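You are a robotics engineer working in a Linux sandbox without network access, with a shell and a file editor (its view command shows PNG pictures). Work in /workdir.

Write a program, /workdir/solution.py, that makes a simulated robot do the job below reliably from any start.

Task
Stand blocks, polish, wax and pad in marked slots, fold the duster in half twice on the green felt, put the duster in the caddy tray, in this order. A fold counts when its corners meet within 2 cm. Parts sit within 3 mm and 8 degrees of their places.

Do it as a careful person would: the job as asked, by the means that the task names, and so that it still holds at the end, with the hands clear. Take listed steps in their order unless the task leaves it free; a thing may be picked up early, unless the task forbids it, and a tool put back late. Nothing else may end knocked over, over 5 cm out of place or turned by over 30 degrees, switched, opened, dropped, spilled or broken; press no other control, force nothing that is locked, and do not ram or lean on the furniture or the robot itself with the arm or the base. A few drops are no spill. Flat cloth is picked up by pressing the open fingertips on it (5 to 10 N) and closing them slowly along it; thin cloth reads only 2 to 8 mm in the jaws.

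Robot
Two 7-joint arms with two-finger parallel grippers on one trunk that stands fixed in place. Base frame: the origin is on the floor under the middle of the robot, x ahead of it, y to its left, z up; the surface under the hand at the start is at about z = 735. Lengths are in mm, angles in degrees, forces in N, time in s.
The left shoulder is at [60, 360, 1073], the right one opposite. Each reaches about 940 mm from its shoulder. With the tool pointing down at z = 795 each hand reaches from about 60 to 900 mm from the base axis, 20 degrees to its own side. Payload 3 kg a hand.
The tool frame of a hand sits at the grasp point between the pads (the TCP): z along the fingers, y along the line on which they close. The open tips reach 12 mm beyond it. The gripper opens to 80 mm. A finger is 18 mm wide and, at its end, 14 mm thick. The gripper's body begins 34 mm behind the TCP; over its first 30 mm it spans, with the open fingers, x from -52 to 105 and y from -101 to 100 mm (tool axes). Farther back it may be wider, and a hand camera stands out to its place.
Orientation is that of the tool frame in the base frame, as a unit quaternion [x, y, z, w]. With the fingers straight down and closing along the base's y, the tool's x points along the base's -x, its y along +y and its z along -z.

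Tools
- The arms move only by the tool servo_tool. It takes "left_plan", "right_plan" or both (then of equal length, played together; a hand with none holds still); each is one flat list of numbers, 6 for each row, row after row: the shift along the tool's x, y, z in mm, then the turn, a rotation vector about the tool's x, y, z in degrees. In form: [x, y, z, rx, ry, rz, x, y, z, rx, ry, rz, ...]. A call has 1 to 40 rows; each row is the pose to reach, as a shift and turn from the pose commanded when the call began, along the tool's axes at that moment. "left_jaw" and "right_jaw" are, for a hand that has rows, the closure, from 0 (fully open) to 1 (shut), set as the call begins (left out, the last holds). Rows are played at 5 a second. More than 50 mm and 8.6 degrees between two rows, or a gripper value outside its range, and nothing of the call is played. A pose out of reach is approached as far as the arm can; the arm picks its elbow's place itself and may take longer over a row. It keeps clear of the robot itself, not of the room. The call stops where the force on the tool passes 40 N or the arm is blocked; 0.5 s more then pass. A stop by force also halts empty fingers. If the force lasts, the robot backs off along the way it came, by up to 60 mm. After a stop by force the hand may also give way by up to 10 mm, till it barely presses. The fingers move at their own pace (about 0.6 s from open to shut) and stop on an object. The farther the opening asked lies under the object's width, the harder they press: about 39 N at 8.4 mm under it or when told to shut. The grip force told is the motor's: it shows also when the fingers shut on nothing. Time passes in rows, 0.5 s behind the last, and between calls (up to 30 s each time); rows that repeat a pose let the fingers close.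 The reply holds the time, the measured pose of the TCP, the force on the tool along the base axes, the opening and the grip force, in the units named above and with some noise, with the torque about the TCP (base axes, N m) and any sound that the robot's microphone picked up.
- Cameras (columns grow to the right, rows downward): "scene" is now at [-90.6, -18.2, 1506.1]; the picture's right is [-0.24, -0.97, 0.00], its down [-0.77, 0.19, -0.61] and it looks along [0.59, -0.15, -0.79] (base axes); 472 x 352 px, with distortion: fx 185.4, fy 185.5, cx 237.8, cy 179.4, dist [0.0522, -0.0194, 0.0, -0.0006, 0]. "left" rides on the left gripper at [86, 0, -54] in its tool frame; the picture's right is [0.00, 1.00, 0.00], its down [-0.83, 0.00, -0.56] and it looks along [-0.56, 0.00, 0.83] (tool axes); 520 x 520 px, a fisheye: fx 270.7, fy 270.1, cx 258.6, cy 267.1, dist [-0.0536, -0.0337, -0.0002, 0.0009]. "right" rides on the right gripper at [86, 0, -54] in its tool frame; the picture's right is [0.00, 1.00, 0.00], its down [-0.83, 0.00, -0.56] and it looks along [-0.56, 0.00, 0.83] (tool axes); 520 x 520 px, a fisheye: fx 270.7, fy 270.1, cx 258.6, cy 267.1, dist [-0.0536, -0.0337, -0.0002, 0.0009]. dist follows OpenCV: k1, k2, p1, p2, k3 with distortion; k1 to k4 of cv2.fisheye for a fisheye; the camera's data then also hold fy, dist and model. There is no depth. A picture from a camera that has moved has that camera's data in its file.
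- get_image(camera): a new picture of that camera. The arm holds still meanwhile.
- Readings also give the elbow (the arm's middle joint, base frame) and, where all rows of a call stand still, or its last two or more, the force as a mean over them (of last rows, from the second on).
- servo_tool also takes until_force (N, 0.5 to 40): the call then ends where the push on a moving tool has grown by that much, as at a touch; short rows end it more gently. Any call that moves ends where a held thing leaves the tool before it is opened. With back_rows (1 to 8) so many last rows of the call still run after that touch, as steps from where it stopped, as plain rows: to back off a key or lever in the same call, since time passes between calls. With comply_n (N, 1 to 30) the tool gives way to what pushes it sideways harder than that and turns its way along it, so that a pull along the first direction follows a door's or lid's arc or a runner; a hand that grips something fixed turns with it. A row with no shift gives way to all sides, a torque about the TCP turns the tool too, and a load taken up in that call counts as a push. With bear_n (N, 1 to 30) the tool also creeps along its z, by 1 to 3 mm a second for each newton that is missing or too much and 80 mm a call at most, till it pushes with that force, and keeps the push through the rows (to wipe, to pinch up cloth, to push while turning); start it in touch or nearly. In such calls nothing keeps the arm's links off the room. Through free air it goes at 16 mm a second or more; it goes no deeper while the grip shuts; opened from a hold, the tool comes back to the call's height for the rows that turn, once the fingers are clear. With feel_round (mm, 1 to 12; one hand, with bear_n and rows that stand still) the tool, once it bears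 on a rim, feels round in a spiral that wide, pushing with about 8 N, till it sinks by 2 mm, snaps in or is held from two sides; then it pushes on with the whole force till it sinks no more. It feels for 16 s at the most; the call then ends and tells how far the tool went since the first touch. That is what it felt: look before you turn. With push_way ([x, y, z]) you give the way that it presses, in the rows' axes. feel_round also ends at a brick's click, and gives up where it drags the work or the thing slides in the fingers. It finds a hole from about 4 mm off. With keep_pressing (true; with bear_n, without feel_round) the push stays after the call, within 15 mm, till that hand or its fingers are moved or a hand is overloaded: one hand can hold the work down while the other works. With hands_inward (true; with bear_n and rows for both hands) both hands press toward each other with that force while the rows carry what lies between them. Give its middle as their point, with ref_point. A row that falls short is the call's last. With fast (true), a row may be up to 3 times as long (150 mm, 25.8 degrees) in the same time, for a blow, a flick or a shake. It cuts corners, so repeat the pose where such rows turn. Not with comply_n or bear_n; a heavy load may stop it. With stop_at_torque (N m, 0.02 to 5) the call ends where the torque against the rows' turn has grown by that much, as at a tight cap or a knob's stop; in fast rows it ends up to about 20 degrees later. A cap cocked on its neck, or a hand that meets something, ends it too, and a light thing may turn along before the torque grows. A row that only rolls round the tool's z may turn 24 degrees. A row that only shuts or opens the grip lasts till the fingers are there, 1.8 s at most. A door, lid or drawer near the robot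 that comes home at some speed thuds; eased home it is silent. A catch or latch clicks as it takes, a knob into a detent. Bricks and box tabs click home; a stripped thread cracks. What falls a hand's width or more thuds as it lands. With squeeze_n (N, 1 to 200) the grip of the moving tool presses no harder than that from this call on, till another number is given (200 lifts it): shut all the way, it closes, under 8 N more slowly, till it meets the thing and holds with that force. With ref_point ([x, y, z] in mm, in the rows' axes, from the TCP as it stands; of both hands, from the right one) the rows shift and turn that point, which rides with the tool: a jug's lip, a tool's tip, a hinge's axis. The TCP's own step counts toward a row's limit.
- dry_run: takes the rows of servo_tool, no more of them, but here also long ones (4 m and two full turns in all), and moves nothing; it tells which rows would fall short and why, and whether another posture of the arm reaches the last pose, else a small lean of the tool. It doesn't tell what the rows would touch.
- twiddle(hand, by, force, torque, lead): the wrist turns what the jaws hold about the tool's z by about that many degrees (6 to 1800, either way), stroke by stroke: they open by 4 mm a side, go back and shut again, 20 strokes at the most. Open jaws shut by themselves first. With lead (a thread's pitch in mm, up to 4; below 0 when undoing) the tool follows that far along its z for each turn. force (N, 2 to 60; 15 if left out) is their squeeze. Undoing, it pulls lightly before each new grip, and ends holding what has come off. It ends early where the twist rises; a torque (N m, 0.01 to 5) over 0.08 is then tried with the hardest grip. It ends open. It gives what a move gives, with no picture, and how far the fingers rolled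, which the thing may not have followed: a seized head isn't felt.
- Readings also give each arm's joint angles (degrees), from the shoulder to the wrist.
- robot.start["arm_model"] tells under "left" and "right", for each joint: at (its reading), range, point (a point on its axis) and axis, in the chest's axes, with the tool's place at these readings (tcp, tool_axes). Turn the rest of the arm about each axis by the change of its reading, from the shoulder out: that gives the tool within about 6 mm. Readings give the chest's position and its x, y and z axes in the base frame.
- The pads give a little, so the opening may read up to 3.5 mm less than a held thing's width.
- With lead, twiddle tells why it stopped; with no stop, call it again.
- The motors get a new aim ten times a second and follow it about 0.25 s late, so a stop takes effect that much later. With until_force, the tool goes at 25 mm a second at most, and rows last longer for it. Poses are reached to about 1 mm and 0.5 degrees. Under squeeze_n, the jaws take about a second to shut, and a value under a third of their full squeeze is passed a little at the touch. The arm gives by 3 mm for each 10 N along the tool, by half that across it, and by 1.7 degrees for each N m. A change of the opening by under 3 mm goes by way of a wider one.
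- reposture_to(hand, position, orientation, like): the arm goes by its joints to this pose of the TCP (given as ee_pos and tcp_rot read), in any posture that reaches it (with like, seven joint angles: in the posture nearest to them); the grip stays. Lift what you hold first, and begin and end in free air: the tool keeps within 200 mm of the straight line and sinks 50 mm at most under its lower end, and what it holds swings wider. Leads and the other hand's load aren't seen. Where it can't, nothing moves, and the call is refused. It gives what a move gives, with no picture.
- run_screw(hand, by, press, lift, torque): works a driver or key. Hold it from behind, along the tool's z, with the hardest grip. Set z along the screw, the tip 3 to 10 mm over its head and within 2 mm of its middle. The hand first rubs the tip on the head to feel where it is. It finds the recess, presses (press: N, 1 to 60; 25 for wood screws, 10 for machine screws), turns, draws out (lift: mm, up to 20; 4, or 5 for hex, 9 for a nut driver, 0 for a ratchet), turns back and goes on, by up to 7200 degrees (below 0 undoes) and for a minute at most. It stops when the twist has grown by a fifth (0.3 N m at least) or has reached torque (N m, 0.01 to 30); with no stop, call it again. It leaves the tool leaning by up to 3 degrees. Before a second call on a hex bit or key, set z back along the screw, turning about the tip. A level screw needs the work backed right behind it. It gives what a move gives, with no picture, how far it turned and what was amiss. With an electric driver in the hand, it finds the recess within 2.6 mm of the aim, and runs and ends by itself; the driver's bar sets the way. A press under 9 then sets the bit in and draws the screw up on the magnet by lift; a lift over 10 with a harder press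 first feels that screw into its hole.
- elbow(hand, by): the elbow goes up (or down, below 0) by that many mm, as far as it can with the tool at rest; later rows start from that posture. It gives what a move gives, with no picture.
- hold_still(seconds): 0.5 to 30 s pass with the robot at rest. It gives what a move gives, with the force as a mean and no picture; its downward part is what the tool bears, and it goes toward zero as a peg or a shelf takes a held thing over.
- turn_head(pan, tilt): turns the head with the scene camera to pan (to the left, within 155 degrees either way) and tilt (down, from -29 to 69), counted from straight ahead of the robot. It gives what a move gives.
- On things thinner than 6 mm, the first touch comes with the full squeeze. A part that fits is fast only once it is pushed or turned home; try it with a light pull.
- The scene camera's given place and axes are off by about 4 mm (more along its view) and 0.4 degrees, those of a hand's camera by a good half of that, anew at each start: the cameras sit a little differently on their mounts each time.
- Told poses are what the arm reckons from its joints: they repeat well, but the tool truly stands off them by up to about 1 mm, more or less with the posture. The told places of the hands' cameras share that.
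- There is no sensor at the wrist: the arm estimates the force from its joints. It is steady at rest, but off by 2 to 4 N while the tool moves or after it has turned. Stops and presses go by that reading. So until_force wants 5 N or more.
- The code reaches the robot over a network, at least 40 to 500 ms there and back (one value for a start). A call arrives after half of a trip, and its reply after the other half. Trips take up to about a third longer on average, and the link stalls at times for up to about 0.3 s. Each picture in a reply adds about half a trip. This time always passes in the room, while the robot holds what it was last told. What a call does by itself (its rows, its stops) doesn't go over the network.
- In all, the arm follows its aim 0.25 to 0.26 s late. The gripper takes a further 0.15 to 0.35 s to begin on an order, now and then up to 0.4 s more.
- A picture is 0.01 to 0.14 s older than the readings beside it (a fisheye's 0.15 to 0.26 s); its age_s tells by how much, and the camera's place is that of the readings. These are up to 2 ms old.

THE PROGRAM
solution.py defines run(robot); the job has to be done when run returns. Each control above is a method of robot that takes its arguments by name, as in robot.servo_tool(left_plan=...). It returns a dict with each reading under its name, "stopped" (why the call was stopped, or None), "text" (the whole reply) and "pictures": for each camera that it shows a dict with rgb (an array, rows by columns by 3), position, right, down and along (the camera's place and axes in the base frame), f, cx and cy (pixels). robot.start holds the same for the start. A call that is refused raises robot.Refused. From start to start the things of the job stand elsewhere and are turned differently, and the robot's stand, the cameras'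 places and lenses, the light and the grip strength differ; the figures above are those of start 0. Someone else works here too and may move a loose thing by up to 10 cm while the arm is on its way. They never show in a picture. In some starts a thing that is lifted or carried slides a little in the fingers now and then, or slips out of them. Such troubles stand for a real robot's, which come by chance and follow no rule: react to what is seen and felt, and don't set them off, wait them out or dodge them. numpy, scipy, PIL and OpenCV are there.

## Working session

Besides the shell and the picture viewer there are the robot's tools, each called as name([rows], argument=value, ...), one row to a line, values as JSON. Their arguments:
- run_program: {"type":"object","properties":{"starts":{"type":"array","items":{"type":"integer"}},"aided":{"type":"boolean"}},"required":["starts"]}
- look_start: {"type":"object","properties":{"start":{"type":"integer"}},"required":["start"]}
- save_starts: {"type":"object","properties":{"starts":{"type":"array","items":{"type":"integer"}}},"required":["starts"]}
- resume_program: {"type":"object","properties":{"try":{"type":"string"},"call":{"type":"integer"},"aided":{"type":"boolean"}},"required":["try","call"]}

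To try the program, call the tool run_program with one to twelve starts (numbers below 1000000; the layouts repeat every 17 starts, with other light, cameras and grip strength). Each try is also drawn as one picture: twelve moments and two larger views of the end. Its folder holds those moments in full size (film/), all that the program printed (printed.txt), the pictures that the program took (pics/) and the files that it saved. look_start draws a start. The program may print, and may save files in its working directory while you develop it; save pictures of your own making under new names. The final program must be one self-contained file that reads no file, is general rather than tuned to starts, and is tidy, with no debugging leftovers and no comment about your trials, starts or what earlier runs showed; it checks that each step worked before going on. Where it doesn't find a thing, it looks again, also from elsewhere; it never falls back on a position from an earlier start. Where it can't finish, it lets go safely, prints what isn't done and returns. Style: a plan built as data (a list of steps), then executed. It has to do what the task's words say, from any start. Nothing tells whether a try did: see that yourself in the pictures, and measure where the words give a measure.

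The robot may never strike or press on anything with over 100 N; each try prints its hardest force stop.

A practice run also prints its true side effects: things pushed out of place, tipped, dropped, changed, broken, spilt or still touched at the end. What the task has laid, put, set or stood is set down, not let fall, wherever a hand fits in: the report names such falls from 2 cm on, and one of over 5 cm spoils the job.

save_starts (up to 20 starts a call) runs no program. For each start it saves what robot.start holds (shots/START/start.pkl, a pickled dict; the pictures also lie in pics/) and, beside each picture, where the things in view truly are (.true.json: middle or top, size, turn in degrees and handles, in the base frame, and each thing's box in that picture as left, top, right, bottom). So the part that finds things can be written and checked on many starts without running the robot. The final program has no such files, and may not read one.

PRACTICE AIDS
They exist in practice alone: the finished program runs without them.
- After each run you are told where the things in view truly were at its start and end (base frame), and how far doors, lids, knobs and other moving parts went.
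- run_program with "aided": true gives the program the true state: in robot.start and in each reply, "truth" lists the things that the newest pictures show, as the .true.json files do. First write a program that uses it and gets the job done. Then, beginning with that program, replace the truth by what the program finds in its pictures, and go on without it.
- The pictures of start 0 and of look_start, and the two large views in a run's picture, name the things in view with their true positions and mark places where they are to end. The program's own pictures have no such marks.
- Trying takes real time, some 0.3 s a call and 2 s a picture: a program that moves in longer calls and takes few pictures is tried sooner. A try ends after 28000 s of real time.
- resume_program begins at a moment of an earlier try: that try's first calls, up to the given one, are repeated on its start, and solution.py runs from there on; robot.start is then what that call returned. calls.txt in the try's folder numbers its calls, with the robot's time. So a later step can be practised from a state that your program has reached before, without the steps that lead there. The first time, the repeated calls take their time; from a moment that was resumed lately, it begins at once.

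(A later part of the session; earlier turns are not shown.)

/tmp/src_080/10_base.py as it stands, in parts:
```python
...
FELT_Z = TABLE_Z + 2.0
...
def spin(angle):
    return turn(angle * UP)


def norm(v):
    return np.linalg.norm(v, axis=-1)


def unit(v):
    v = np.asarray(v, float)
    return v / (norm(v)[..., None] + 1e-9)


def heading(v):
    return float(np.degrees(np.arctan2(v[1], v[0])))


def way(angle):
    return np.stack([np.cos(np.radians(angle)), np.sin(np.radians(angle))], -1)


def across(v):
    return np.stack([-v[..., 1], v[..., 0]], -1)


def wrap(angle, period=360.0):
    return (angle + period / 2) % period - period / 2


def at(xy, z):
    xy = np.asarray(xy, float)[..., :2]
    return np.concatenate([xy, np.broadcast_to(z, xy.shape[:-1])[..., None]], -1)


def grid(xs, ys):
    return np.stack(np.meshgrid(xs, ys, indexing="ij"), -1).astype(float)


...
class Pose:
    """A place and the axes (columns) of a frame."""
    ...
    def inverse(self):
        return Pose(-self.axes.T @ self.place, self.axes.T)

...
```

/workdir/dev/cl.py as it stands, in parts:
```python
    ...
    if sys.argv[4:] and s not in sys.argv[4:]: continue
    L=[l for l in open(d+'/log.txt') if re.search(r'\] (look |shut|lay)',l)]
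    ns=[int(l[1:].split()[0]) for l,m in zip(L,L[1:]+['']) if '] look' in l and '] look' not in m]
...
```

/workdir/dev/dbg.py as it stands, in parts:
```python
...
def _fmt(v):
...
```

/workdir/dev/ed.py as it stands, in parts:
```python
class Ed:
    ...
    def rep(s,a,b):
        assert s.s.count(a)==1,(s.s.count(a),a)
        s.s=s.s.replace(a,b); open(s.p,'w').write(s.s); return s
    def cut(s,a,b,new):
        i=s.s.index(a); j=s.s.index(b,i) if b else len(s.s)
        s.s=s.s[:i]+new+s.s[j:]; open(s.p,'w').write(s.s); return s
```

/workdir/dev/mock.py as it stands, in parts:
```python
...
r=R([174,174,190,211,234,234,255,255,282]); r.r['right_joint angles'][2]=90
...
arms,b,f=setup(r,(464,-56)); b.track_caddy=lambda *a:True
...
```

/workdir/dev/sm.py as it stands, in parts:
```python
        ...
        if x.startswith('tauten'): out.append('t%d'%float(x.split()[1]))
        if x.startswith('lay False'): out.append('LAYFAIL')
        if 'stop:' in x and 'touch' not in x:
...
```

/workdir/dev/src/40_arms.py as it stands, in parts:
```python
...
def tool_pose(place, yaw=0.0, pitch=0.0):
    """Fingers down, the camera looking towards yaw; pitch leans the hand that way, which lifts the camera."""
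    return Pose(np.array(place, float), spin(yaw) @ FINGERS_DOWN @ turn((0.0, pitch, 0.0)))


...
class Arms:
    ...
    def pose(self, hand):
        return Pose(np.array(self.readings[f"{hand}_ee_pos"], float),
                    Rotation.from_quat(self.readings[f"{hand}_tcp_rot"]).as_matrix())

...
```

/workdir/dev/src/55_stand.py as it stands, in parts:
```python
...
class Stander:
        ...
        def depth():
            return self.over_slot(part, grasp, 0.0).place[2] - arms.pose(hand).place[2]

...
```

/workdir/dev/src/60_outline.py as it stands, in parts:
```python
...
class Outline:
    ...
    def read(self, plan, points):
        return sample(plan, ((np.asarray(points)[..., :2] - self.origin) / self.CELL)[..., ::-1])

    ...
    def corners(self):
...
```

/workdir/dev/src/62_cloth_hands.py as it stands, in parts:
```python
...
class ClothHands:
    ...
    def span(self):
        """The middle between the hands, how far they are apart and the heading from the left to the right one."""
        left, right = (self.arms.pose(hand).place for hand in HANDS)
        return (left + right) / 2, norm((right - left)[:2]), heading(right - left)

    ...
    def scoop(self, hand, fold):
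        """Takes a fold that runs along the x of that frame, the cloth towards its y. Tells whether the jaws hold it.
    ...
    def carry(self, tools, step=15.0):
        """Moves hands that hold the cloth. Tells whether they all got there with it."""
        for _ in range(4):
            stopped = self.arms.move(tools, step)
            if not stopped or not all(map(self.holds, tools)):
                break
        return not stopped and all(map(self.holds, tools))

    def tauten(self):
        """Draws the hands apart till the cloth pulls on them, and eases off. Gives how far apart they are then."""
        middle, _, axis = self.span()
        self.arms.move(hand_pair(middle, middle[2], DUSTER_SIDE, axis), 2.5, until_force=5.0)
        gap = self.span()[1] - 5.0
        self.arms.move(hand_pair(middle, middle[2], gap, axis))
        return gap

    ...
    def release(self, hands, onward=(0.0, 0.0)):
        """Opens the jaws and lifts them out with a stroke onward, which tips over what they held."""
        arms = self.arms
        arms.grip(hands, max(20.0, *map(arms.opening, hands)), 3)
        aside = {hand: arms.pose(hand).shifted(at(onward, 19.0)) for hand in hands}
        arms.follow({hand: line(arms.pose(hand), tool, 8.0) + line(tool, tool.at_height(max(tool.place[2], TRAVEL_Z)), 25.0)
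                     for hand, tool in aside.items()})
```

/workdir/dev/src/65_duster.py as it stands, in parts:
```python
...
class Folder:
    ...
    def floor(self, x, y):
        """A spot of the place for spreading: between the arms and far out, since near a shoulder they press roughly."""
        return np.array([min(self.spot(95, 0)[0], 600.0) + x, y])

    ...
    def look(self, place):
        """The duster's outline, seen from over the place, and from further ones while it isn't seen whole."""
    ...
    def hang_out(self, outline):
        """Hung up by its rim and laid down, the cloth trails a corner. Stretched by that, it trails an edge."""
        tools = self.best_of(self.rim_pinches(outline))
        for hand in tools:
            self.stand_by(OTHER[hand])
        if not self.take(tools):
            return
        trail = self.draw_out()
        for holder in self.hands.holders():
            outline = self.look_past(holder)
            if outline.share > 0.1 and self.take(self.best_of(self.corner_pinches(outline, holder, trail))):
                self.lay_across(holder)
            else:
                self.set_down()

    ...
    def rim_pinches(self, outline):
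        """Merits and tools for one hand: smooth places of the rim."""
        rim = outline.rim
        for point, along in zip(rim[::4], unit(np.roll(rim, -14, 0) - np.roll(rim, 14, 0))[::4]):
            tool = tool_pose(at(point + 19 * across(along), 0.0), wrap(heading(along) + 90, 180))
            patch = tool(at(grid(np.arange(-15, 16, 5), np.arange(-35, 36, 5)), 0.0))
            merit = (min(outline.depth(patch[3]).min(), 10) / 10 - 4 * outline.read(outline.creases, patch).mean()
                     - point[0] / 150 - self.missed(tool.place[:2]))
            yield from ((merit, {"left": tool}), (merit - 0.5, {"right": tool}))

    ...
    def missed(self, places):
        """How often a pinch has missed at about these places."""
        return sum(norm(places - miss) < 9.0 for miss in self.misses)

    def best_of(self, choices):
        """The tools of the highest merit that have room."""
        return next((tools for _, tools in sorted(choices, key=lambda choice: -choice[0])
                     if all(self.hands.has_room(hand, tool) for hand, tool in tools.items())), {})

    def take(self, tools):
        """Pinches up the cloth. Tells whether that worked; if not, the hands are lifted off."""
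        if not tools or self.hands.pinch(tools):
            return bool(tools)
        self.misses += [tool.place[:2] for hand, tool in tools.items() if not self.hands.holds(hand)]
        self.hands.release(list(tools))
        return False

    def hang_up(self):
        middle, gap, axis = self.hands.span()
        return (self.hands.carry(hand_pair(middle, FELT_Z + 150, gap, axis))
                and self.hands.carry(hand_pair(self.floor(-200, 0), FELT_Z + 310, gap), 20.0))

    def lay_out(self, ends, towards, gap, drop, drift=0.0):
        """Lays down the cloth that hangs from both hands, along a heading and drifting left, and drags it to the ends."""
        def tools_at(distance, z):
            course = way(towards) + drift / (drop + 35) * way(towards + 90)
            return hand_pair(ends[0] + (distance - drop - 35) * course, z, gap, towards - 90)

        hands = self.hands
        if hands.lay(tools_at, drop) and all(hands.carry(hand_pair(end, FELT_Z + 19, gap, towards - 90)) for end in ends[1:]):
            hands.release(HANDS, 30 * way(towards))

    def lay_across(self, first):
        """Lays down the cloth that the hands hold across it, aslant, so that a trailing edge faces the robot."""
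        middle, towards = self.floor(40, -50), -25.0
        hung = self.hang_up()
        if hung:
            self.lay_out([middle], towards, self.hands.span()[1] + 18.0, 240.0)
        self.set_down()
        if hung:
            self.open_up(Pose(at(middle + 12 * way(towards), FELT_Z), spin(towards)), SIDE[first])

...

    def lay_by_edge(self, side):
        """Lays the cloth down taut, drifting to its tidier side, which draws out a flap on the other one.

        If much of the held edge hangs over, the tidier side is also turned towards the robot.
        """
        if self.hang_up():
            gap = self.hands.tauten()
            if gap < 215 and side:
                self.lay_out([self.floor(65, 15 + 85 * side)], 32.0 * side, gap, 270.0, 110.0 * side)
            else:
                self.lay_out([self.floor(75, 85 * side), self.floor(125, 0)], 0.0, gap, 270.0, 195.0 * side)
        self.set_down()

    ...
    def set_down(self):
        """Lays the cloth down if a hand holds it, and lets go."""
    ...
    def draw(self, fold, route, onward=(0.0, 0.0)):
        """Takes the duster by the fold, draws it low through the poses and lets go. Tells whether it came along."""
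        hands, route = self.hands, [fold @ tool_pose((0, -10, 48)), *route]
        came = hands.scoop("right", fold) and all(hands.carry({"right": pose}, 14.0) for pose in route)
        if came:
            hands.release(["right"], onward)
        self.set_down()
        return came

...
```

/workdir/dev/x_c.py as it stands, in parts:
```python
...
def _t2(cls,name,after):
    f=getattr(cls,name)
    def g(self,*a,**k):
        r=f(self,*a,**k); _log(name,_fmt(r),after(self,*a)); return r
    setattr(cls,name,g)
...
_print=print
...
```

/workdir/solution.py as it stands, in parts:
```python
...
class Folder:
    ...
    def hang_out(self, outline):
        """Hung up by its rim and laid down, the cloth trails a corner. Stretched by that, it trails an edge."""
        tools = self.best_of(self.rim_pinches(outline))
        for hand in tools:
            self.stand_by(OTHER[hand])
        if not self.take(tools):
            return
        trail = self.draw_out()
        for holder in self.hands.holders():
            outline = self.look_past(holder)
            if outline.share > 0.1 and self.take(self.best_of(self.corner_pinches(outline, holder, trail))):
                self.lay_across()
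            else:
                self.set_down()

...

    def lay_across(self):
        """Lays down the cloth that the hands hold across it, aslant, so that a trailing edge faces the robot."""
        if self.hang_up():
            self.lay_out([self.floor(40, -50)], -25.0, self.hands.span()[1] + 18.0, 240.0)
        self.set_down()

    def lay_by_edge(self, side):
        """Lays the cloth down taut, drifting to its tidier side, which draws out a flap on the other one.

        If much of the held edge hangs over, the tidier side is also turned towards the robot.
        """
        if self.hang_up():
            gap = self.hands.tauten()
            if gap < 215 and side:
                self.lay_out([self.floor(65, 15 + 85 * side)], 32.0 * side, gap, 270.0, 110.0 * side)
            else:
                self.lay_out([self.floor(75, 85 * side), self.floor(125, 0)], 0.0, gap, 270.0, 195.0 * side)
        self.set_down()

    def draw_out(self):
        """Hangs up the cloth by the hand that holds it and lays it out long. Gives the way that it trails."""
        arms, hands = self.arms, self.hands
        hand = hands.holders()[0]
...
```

```bash
cd /workdir/dev && python3 - <<'E'
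from ed import Ed
e=Ed('src/65_duster.py')
e.cut("    def lay_across(self, first):","    def lay_by_edge",'''    def lay_across(self):
        """Lays down the cloth that the hands hold across it, aslant, so that a trailing edge faces the robot."""
        middle, towards = self.floor(40, -50), -25.0
        hung = self.hang_up()
        if hung:
            self.lay_out([middle], towards, self.hands.span()[1] + 18.0, 240.0)
        self.set_down()
        if hung:
            self.open_up(Pose(at(middle + 22 * way(towards), FELT_Z), spin(towards)))

    def open_up(self, fold):
        """If the cloth lies doubled like a triangle, turns its upper half over the fold, the y axis of that frame."""
        outline = self.look(self.floor(0, 0))
        corner = min(fold.inverse(at(outline.rim, FELT_Z)), key=lambda point: point[0])
        radius = min(-corner[0] - 72, 125)
        route = [fold @ tool_pose((onward * radius, corner[1] + 8, 19 + rise * radius), 90)
                 for onward, rise in ((-1, 0), (-0.6, 0.55), (0.1, 0.75), (0.8, 0.45), (1.05, 0))]
        if 0.33 < outline.share < 0.53 and radius > 85 and self.take(self.best_of([(0, {"right": route[0]})])):
            self.hands.carry_along("right", route[1:])
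            self.hands.release(["right"])

''')
e.rep("self.lay_across(holder)","self.lay_across()")
e.rep('''        hands, route = self.hands, [fold @ tool_pose((0, -10, 48)), *route]
        came = hands.scoop("right", fold) and all(hands.carry({"right": pose}, 14.0) for pose in route)
''','''        hands = self.hands
        came = hands.scoop("right", fold) and hands.carry_along("right", [fold @ tool_pose((0, -10, 48)), *route])
''')
e.cut('''        """Merits and tools for one hand: smooth''','''            yield from ((merit, {"left"''','''        """Merits and tools for one hand: smooth places by the rim, away from its corners.

        On a cloth that lies smooth both fingers stand well inside the rim, where they take the upper layer only.
        """
        rim, tips = outline.rim, np.array([corner.tip for corner in outline.corners])
        smooth = outline.read(outline.creases, outline.points).mean() < 0.15
        for point, along in zip(rim[::4], unit(np.roll(rim, -14, 0) - np.roll(rim, 14, 0))[::4]):
            tool = tool_pose(at(point + (42 if smooth else 19) * across(along), 0.0), wrap(heading(along) + 90, 180))
            patch = tool(at(grid(np.arange(-15, 16, 5), np.arange(-35, 36, 5)), 0.0))
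            merit = (min(outline.depth(patch[3]).min(), 10) / 10 - 4 * outline.read(outline.creases, patch).mean()
                     + smooth * min(norm(tips - point).min(), 140) / 50 - point[0] / 150 - self.missed(tool.place[:2]))
''')
e.rep("32.0 * side, gap","28.0 * side, gap")
e=Ed('src/62_cloth_hands.py')
e.rep('''    def tauten(self):''','''    def carry_along(self, hand, route):
        return all(self.carry({hand: tool}, 14.0) for tool in route)

    def tauten(self):''')
E
cat >> x_c.py <<'E'
_t2(ClothHands,'carry_along',lambda s,*a:'')
_S['limit']=620
E
sed -i "s/        if x.startswith('lay False')/        if x.startswith('carry_along'): out.append('~' if 'True' in x else '~FAIL')\n&/" sm.py
sed -i "s/(look |shut|lay)/(look |shut|lay|carry_along)/" cl.py
python3 mock.py 1 2>&1 | tail -4; cat mock.py | tail -32; python3 mock2.py 2>&1 | tail -5; ./mk.sh dbg.py x_c.py
```

```text
ok spread the duster on the felt
ok fold the duster in half
failed fold the duster in half again the corners of the second fold do not meet
failed put the duster in the tray the duster has come unfolded
"""smoke test: replays stored pictures against a kinematic stand-in for the robot, to catch crashes in the cloth stage"""
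import sys,glob,os,pickle,numpy as np,re
os.makedirs('/tmp/mock',exist_ok=True); os.chdir('/tmp/mock')
exec(compile(open('/workdir/solution.py').read(),'solution.py','exec'))
d='/workdir/runs/058_start45/'
def P(n): return pickle.load(open(glob.glob(d+'p%03d_*'%n)[0],'rb'))
class R:
    class Refused(Exception): pass
    def __init__(s,seq): s.seq=list(seq); s.start=P(174); s.r=dict(s.start); s.r.pop('pictures'); s.r.update(stopped=None,text=''); s.last=174; s.rng=np.random.default_rng(int(sys.argv[1]))
    def get_image(s,camera):
        if sys._getframe(2).f_code.co_name!='_see': s.last=s.seq.pop(0) if s.seq else s.rng.choice([174,190,211,234,255,282])
        r=P(s.last); return dict(pictures={camera:next(iter(r['pictures'].values()))},truth=r['truth'],rr=r)
    def servo_tool(s,**o):
        for h in HANDS:
            if h+'_plan' in o:
                rows=np.reshape(o[h+'_plan'],(-1,6)); assert len(rows)<=40
                ps=[Pose(np.zeros(3),np.eye(3))]+[Pose(r[:3],turn(r[3:])) for r in rows]
                for a,b in zip(ps,ps[1:]): assert norm(b.place-a.place)<=50 and norm(turn_vector(a.axes.T@b.axes))<=8.6,(o.keys(),rows)
                p=Pose(np.array(s.r[h+'_ee_pos']),Rotation.from_quat(s.r[h+'_tcp_rot']).as_matrix())@ps[len(ps)//3 if 'until_force' in o else -1]
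                s.r[h+'_ee_pos']=p.place; s.r[h+'_tcp_rot']=Rotation.from_matrix(p.axes).as_quat()
                if h+'_jaw' in o: s.r[h+'_width']=80*(1-o[h+'_jaw']) or s.rng.choice([0,2.,7.],p=[.15,.75,.1])
        s.r['time']+=.1; return dict(s.r)
    def reposture_to(s,hand,position,orientation,like): s.r.update({hand+'_ee_pos':position,hand+'_tcp_rot':orientation}); return dict(s.r)
    def dry_run(s,**o): return dict(text='every row is in reach')
r=R([174,174,190,211,234,234,255,255,282]); r.r['right_joint angles'][2]=90
def _v(self,camera,rep):
    q=rep['rr']; c=next(iter(q['pictures'])); return View(q['pictures'][c],Pose(np.array(q[c+'_ee_pos']),Rotation.from_quat(q[c+'_tcp_rot']).as_matrix()),80.,q['fix'])
Arms.view=_v
arms,b,f=setup(r,(464,-56)); b.track_caddy=lambda *a:True
for st in build_plan(b,Stander(arms,b),f)[5:]:
    try: st.action(); _print('ok',st.name)
    except StepFailed as e: _print('failed',st.name,e); f.set_down()
  recheck True
  nudged [ 5.6 39.6 36.4]
18 0.42258383393274657 1 [(-14, 'G(right w60 False foot [-0. 30. 11.] up [  0.  -57.3])')]
  recheck True
  nudged [  0.1 -40.  105.9]
2369 lines
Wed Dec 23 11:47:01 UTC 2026
```

```bash
cd /workdir/dev && for i in 1 2 3; do python3 mock.py $i 2>&1 | tail -4 | head -1; grep -c carry_along /tmp/mock/log.txt; done; cat mock2.py | tail -22
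```

```text
ok spread the duster on the felt
0
ok spread the duster on the felt
0
ok spread the duster on the felt
0
"""smoke test of the parts stage"""
import sys; sys.argv=['','1']
src=open('/workdir/dev/mock.py').read(); exec(src[:src.index('arms,b,f=setup')])
S=pickle.load(open('/tmp/sets.pkl','rb'))
for i in (25,24,22,13,18):
    s=S[i]; arms=Arms(r); b=Bench(arms); b.felt=Pose(s['felt'][0],turn(s['felt'][1])); b.caddy=Pose(s['caddy'][0],turn(s['caddy'][1]))
    b.slots=dict(zip([p.name for p in PARTS],Caddy.SLOTS+[h for h,_ in Caddy.HOLES])); b.poses={p:b.seat(p) for p in PARTS if p.name in s['seated']}
    part=next(p for p in PARTS if p.name==s['odd'][0]); st=Stander(arms,b)
    views=[_v(None,None,dict(rr=pickle.load(open(f,'rb')))) for f in s['files']]
    pose,sc=b.hunt(part,views,b.spots(b.felt.place,360,520)); b.poses[part]=pose
    gs=sorted(st.grasps(part),key=lambda g:-g[0]); print(i,sc,len(gs),[(round(m),_fmt(g)) for m,g in gs[:2]])
    v=min(views,key=lambda v:norm(v.eye.place-pose.place)); b.recheck_around(part,v); print('  recheck',part in b.poses); b.poses[part]=pose
    b.recheck=lambda *a:None
    if gs:
        st.is_holding=lambda g:True; st.set_aside(part,gs[0][1]); st.leave_in_slot(part,gs[0][1]); b.poses[part]=pose; st.insert(part,gs[0][1]); b.poses[part]=pose
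    st.grasps=lambda p:[]; arms.touch=lambda *a:False; st.nudge(part); print('  nudged',arms.pose('right').place-pose(part.middle*UP))
b.survey()
```

```bash
cd /workdir/dev && cat > /tmp/m3.py <<'E'
import sys; sys.argv=['','1']
src=open('/workdir/dev/mock.py').read(); exec(src[:src.index('for st in build_plan')])
d='/workdir/runs/095_start74/'; r.seq=[276]*9; r.rng=np.random.default_rng(3)
b.felt=Pose(at((514,-56),FELT_Z),np.eye(3))
f.open_up(Pose(at(f.floor(40,-50)+22*way(-25),FELT_Z),spin(-25)))
_print(arms.pose('right').place, _fmt(f.best_of(f.rim_pinches(f.look(f.floor(0,0))))))
E
python3 /tmp/m3.py; cut -c1-150 /tmp/mock/log.txt
```

```text
[793.6 -70.2 870. ] {left: P([571.3 -60.4   0. ] [  32.8 -177.    -0. ])}
[2 329s w0] unwind (right, None) -> None [-73.1, -24.3, 90, 150.5, 23.0, 49.2, -45.2]
[4 329s w0] look 0.43 open 0.43 top 769.0 [[502,60,744],[573,-198,751],[538,84,738],[722,60,735]] 01:267 02:43 12:284 03:220 13:298 23:185
[4 329s w0]    (502,59)a95/1.0 (575,-204)a27/0.2 (739,55)a122/0.3 (719,98)a99/0.4 (540,83)a172/0.0 sides [274. 307.  47. 221.] [(array([502,  59]), ar
[6 329s w0] reach True [array([1.1, 1.2, 0.2])]
[13 330s w0] shut False ([(0.0, 0.0)], [array([571.,  34., 760.])])
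[23 331s w0] shut True ([(2.0, 0.0)], [array([571.,  34., 762.])])
[27 331s w0] carry_along True 
[31 332s w0] unwind (right, None) -> None [-73.1, -24.3, 90, 150.5, 23.0, 49.2, -45.2]
[33 332s w0] look 0.43 open 0.43 top 769.0 [[502,60,744],[573,-198,751],[538,84,738],[722,60,735]] 01:267 02:43 12:284 03:220 13:298 23:185
[33 332s w0]    (502,59)a95/1.0 (575,-204)a27/0.2 (739,55)a122/0.3 (719,98)a99/0.4 (540,83)a172/0.0 sides [274. 307.  47. 221.] [(array([502,  59]), a
```

```bash
cd /workdir && ls && wc -l solution.py dev/src/*.py
```

```text
dev
pics
runs
shots
solution.py
start0
  2369 solution.py
   114 dev/src/10_base.py
   236 dev/src/20_view.py
   260 dev/src/25_parts.py
   105 dev/src/30_caddy.py
   223 dev/src/40_arms.py
   286 dev/src/50_bench.py
   322 dev/src/55_stand.py
   189 dev/src/60_outline.py
   129 dev/src/62_cloth_hands.py
   305 dev/src/65_duster.py
    44 dev/src/90_plan.py
  4582 total
```

```bash
cd /workdir/dev && cat src/60_outline.py src/62_cloth_hands.py
```

```text
# ---------------------------------------------------------------- seeing the duster

DUSTER_SIDE = 294.0


def fit_line(points):
    """A point and the direction, from the first towards the last, of the line that most of the points lie on."""
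    weights = np.ones(len(points))
    for scale in (12.0, 6.0, 3.0, 2.0, 2.0):
        middle = np.average(points, 0, weights)
        along = np.linalg.svd((points - middle) * np.sqrt(weights)[:, None], full_matrices=False)[2][0]
        weights = 1 / (1 + ((points - middle) @ across(along) / scale) ** 2) ** 2
    return middle, along * np.sign(along @ (points[-1] - points[0]))


def crossing(first, second):
    (start, along), (other, other_along) = first, second
    return start + along * ((other - start) @ across(other_along)) / (along @ across(other_along) + 1e-9)


@dataclass
class Corner:
    tip: np.ndarray
    apex: np.ndarray  # where its edges would meet
    inward: np.ndarray
    angle: float
    sharpness: float  # 1 where two straight edges meet in a point

    @property
    def likeness(self):
        """How much it looks like one of the cloth's own corners, from 0 to 1."""
        return self.sharpness * ramp(self.angle, 135, 100) * ramp(self.angle, -10, 80)

    def inside(self, depth):
        return self.tip + self.inward * depth


class Outline:
    """The duster's outline on the table, from pictures taken above it."""
    CELL = 2.0

    def __init__(self, views, spots, hidden_by=()):
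        self.origin = spots[0, 0, :2]
        yellow, warmth = np.full((2, *spots.shape[:2]), np.inf)
        for view in views:
            pixels = view.project(spots)
            unseen = np.where(sample(view.clear_of(hidden_by), pixels) > 0.9, 0.0, np.inf)
            yellow = np.minimum(yellow, sample(view.colour("yellow"), pixels) + unseen)
            warmth = np.minimum(warmth, sample(view.rgb @ np.float32((1, 0, -1)), pixels) + unseen)
        seen = np.isfinite(yellow)
        self.shade = sample(views[-1].tones[..., 0], views[-1].project(spots))
        self.warmth = np.where(seen, warmth, 0.0).astype(np.float32)
        patches, _ = ndimage.label(ndimage.binary_opening(seen & (yellow > 0.5)))
        self.mask = ndimage.binary_fill_holes(patches == 1 + np.bincount(patches.ravel(), minlength=2)[1:].argmax())
        self.points = spots[self.mask][:, :2]
        self.share = len(self.points) * (self.CELL / DUSTER_SIDE) ** 2
        self.is_whole = self.share > 0.1 and (ndimage.binary_dilation(self.mask, iterations=2) & ~seen).sum() < 25

    @cached_property
    def rim(self):
        """Points round the outline, anticlockwise and 2 mm apart, where the colour is halfway to the ground's."""
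        def evened(ring):
            ring = ndimage.gaussian_filter1d(ring, 1.0, axis=0, mode="wrap")
            along = np.r_[0.0, np.cumsum(norm(np.diff(ring, axis=0)))]
            return np.column_stack([np.interp(np.arange(0, along[-1], 2.0), along, values) for values in ring.T])

        contours, _ = cv2.findContours(self.mask.astype(np.uint8), cv2.RETR_EXTERNAL, cv2.CHAIN_APPROX_NONE)
        rim = evened(self.origin + contours[0][:, 0, ::-1] * self.CELL)
        inward = across(unit(np.roll(rim, -3, 0) - np.roll(rim, 3, 0)))
        cuts = self.read(self.warmth, rim[:, None] + np.arange(-5.5, 6.0)[:, None] * inward[:, None])
        ground, cloth = cuts[:, :1], cuts[:, -1:]
        shifts = np.where(cloth[:, 0] > ground[:, 0] + 20, 6.0 - ramp(cuts, ground, cloth + 1e-3).sum(1), 0.0)
        return evened(rim + shifts[:, None] * inward)

    def read(self, plan, points):
        return sample(plan, ((np.asarray(points)[..., :2] - self.origin) / self.CELL)[..., ::-1])

    @cached_property
    def depths(self):
        inside, outside = (ndimage.distance_transform_edt(mask) for mask in (self.mask, ~self.mask))
        return ((inside - outside) * self.CELL).astype(np.float32)

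    def depth(self, points):
        """How far inside the outline the points lie; below 0 outside it."""
        return self.read(self.depths, points)

    @cached_property
    def creases(self):
        """How sharply the shade changes at each spot of the cloth, from 0 to 1."""
        steepness = ndimage.gaussian_gradient_magnitude(self.shade, 0.8) / self.CELL
        return (ramp(steepness, 0.004, 0.03) * (self.depths > 6)).astype(np.float32)

    def corner_at(self, index):
        edges = [fit_line(np.take(self.rim, index + side * np.arange(4, 24), 0, mode="wrap")) for side in (1, -1)]
        (_, ahead), (_, behind) = edges
        angle, point = (heading(behind) - heading(ahead)) % 360, crossing(*edges)
        blunt = norm(point - self.rim[index]) * np.sin(np.radians(angle / 2))
        tip = point if blunt < 4.0 else self.rim[index]
        return Corner(tip, point, way(heading(ahead) + angle / 2), angle, ramp(blunt, 11, 3))

    @cached_property
    def corners(self):
        def angles(reach):
            ahead, behind = (np.roll(self.rim, side * reach, 0) - self.rim for side in (-1, 1))
            return np.degrees(np.arctan2((across(ahead) * behind).sum(1), (ahead * behind).sum(1))) % 360

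        blunt = (angles(7) + angles(20)) / 2
        tips = (blunt == ndimage.minimum_filter1d(blunt, 25, mode="wrap")) & (blunt < 148)
        return [self.corner_at(index) for index in np.flatnonzero(tips | (blunt == blunt.min()))]

    def quad(self, facing):
        """The four corners that span the largest area, anticlockwise from the side that looks most towards facing."""
        def area(corners):
            tips = np.array([corner.tip for corner in corners])
            return (across(tips) * np.roll(tips, -1, 0)).sum()

        corners = max(itertools.combinations_with_replacement(self.corners, 4), key=area)
        first = max(range(4), key=lambda i: across(unit(corners[i].tip - corners[i - 3].tip)) @ way(facing))
        return corners[first:] + corners[:first]

    def on_rim(self, point):
        """The point, moved square to the outline till it lies on it."""
        nearest = norm(self.rim - point).argmin()
        middle, along = fit_line(np.take(self.rim, nearest + np.arange(-14, 15), 0, mode="wrap"))
        return middle + along * ((point - middle) @ along)

    def is_straight(self, start, end, within=13.0):
        return abs(self.depth(np.linspace(start, end, 30))).max() < within

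    def near_sides(self):
        """The left and the right corner of each straight side that both arms can get at and may be an edge."""
        shortest = np.interp(self.share, (0.32, 0.35, 0.54, 0.63), (400, 205, 205, 170))
        return [(left, right) for left, right in itertools.permutations(self.corners, 2)
                if shortest < norm(right.tip - left.tip) < 315 and -162 < heading(right.tip - left.tip) < -25
                and self.is_straight(left.tip, right.tip, 28.0)
                and self.depth([(left.tip + right.tip) / 2 + 70 * across(unit(right.tip - left.tip))])[0] > 10]

    def tidier_side(self, left, right):
        """1 if the cloth is tidier about the left of two pinches, -1 if about the right one, 0 if it is tidy at both."""
        along, flaws, tips = unit(right - left), [], []
        for pinch, outward in ((left, -along), (right, along)):
            corner = max(self.corners, key=lambda corner: (corner.tip - pinch) @ (outward - 1.2 * across(along)))
            flank = self.points[(self.points - (left + right) / 2) @ outward > 50]
            flaws.append((corner.tip - pinch) @ outward + 40 * (1 - corner.likeness) + self.read(self.creases, flank).sum() / 10)
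            tips.append(corner.tip)
        return 0 if max(flaws) < 60 and norm(np.subtract(*tips)) > 282 else np.sign(flaws[1] - flaws[0])

    @cached_property
    def near_edge(self):
        return self.quad(180)[:2]

    def rung(self, distance):
        """The points of the left and the right side that lie so far from the corners of the near edge."""
        ends = []
        for corner, onward in zip(self.near_edge, (-1, 1)):
            side = np.roll(self.rim, -norm(self.rim - corner.tip).argmin(), 0)[::onward]
            point = side[(norm(side - corner.apex) > distance).argmax()]
            ends.append(corner.apex + unit(point - corner.apex) * distance)
        return np.array(ends)

    @property
    def is_flat(self):
        """Whether the cloth lies open, but for a narrow hem at its far edge."""
        left, right = self.near_edge
        widths = [norm(np.subtract(*self.rung(distance))) for distance in (35, 80, 145, 190, 225)]
        return (self.share > 0.74 and max(abs(left.angle - 90), abs(right.angle - 90)) < 22
                and self.is_straight(*np.linspace(left.apex, right.apex, 11)[[1, -2]])
                and all(abs(width - DUSTER_SIDE) < 14 for width in widths))

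    def is_rectangle(self, width, length, filled):
        """Whether the smallest rectangle round it has sides within these ranges and is filled by that share."""
        if self.share < 0.1:
            return False
        short, long = sorted(cv2.minAreaRect(self.rim.astype(np.float32))[1])
        return (width[0] < short < width[1] and length[0] < long < length[1]
                and self.share * DUSTER_SIDE ** 2 > filled * short * long)

    @property
    def is_halved(self):
        return self.is_rectangle((138, 155), (285, 309), 0.92)

    def is_quartered(self, slack=0.0):
        sides = (140 - slack, 158 + slack)
        return self.is_rectangle(sides, sides, 0.955 - slack / 250)

    def right_edge(self):
        """The middle of the right edge, and its heading away from the robot."""
        first, second = (corner.tip for corner in self.quad(-90)[:2])
        return self.on_rim((first + second) / 2), heading(second - first)
# ---------------------------------------------------------------- holding cloth

def hand_pair(middle, z, gap, axis=-90.0, pitch=0.0):
    """Both tools back to back on a line that runs from the left one towards axis, their jaws closing across it."""
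    return {hand: tool_pose(at(middle[:2] - SIDE[hand] * gap / 2 * way(axis), z), axis + 90 - 90 * SIDE[hand], pitch)
            for hand in HANDS}


class ClothHands:
    """Takes hold of cloth, moves it and lets it go. Tools are given as a pose for each hand that takes part."""
    OPENING = 44.0
    # The stages of a scoop: how far the outer fingertip is past the fold, its height, the opening and the hand's lean.
    SCOOP = ((-5, 1, 72, 7), (5, 1, 62, 8), (9, 5.5, 48, 18), (13, 11, 36, 26), (17, 16, 24, 32), (22, 20, 14, 32),
             (26, 21, 5, 32))

    def __init__(self, arms, bench):
        self.arms, self.bench = arms, bench

    def holds(self, hand, thickest=16.0):
        return 1.1 < self.arms.opening(hand) < thickest

    def holders(self):
        return [hand for hand in HANDS if self.holds(hand)]

    def span(self):
        """The middle between the hands, how far they are apart and the heading from the left to the right one."""
        left, right = (self.arms.pose(hand).place for hand in HANDS)
        return (left + right) / 2, norm((right - left)[:2]), heading(right - left)

    def hovering(self, tool, gap):
        """The tool's pose with the fingertips that far over the ground."""
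        tips = tool(at(grid((-9, 9), (-36, 0, 36)), TIP))
        return tool.shifted((gap + (self.bench.ground(tips) - tips)[..., 2].max()) * UP)

    def has_room(self, hand, tool):
        tool, parts = self.hovering(tool, 4.0), self.bench.others()
        return self.bench.fits(hand, tool, self.OPENING) and hand_clearance(tool, self.OPENING, parts) > 12.0

    def reach(self, tools, gap):
        """Brings open hands over their places, each from its own side, and down to gap. Tells if they got there."""
        arms = self.arms
        apart = np.subtract(*(tools.get(hand, arms.pose(hand)).place[:2] for hand in HANDS))
        aside = at(unit(apart), 0.0) * max(270.0 - norm(apart), 0.0) / len(tools)
        above = {hand: tool.at_height(TRAVEL_Z) for hand, tool in tools.items()}
        if not arms.travel({hand: tool.shifted(SIDE[hand] * aside) for hand, tool in above.items()}, self.OPENING):
            return False
        arms.follow({hand: line(arms.pose(hand), above[hand]) + line(above[hand], self.hovering(tool, gap + 24), 25.0)
                     + [self.hovering(tool, gap + extra) for extra in (12, 4, 0, 0)]
                     for hand, tool in tools.items()}, squeeze_n=200)
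        return all(arms.is_at(hand, self.hovering(tool, gap)) for hand, tool in tools.items())

    def shut(self, hands):
        self.arms.grip(hands, 5.0)
        self.arms.grip(hands, 0.0, 4)
        return all(map(self.holds, hands))

    def pinch(self, tools):
        """Presses the open fingertips on flat cloth and closes them bit by bit. Tells whether all hands hold it."""
        arms = self.arms
        if not self.reach(tools, 5.0):
            return False
        misread = max(-np.dot(arms.readings[f"{hand}_contact_force"], tool.axes[:, 2]) for hand, tool in tools.items())
        trying = tools
        for press, widths in ((6.0, (36, 29, 22)), (8.0, (36, 29, 22, 15)), (9.0, (36, 29, 22, 15, 8))):
            if trying is not tools:
                arms.move(trying)
                arms.grip(trying, self.OPENING)
            press += float(np.clip(misread, 0.0, 4.0))
            arms.grip(trying, None, 5, bear_n=press)
            for width in widths:
                arms.grip(trying, width, bear_n=press)
            arms.move({hand: arms.pose(hand).shifted(5.0 * UP) for hand in trying})
            self.shut(trying)
            trying = {hand: self.hovering(tools[hand], 8.0) for hand in trying if not self.holds(hand, 5.0)}
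            if not trying:
                break
        return all(map(self.holds, tools))

    def scoop(self, hand, fold):
        """Takes a fold that runs along the x of that frame, the cloth towards its y. Tells whether the jaws hold it.

        The outer finger turns the fold up while the hand leans over it, so that the inner one drags no layer.
        """
        arms = self.arms
        stages = [(fold @ tool_pose((0, inward, height)) @ Pose(np.zeros(3), turn((-lean, 0, 0)))
                   @ Pose(np.array([0, opening / 2, -TIP]), np.eye(3)), opening)
                  for inward, height, opening, lean in self.SCOOP]
        start, widest = stages[0]
        if not (all(self.bench.fits(hand, tool.shifted(5 * UP), opening) for tool, opening in stages)
                and arms.travel({hand: start.shifted(120 * UP)}, widest)):
            return False
        arms.move({hand: start.shifted(20 * UP)}, 25.0, squeeze_n=200)
        for tool, opening in stages:
            arms.move({hand: tool}, 7.0, opening)
        if not self.shut([hand]):
            arms.move({hand: arms.pose(hand).shifted(30 * UP)})
        return self.holds(hand)

    def carry(self, tools, step=15.0):
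        """Moves hands that hold the cloth. Tells whether they all got there with it."""
        for _ in range(4):
            stopped = self.arms.move(tools, step)
            if not stopped or not all(map(self.holds, tools)):
                break
        return not stopped and all(map(self.holds, tools))

    def carry_along(self, hand, route):
        return all(self.carry({hand: tool}, 14.0) for tool in route)

    def tauten(self):
        """Draws the hands apart till the cloth pulls on them, and eases off. Gives how far apart they are then."""
        middle, _, axis = self.span()
        self.arms.move(hand_pair(middle, middle[2], DUSTER_SIDE, axis), 2.5, until_force=5.0)
        gap = self.span()[1] - 5.0
        self.arms.move(hand_pair(middle, middle[2], gap, axis))
        return gap

    def lay(self, tools_at, drop):
        """Lays cloth that hangs down by drop, drawing it along. tools_at(distance, z) gives the poses that far on."""
        return all(self.carry(tools_at(distance, FELT_Z + height), step)
                   for distance, height, step in ((0, drop + 12, 15), (70, drop - 37, 10), (drop + 35, 19, 12)))

    def release(self, hands, onward=(0.0, 0.0)):
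        """Opens the jaws and lifts them out with a stroke onward, which tips over what they held."""
        arms = self.arms
        arms.grip(hands, max(20.0, *map(arms.opening, hands)), 3)
        aside = {hand: arms.pose(hand).shifted(at(onward, 19.0)) for hand in hands}
        arms.follow({hand: line(arms.pose(hand), tool, 8.0) + line(tool, tool.at_height(max(tool.place[2], TRAVEL_Z)), 25.0)
                     for hand, tool in aside.items()})
```

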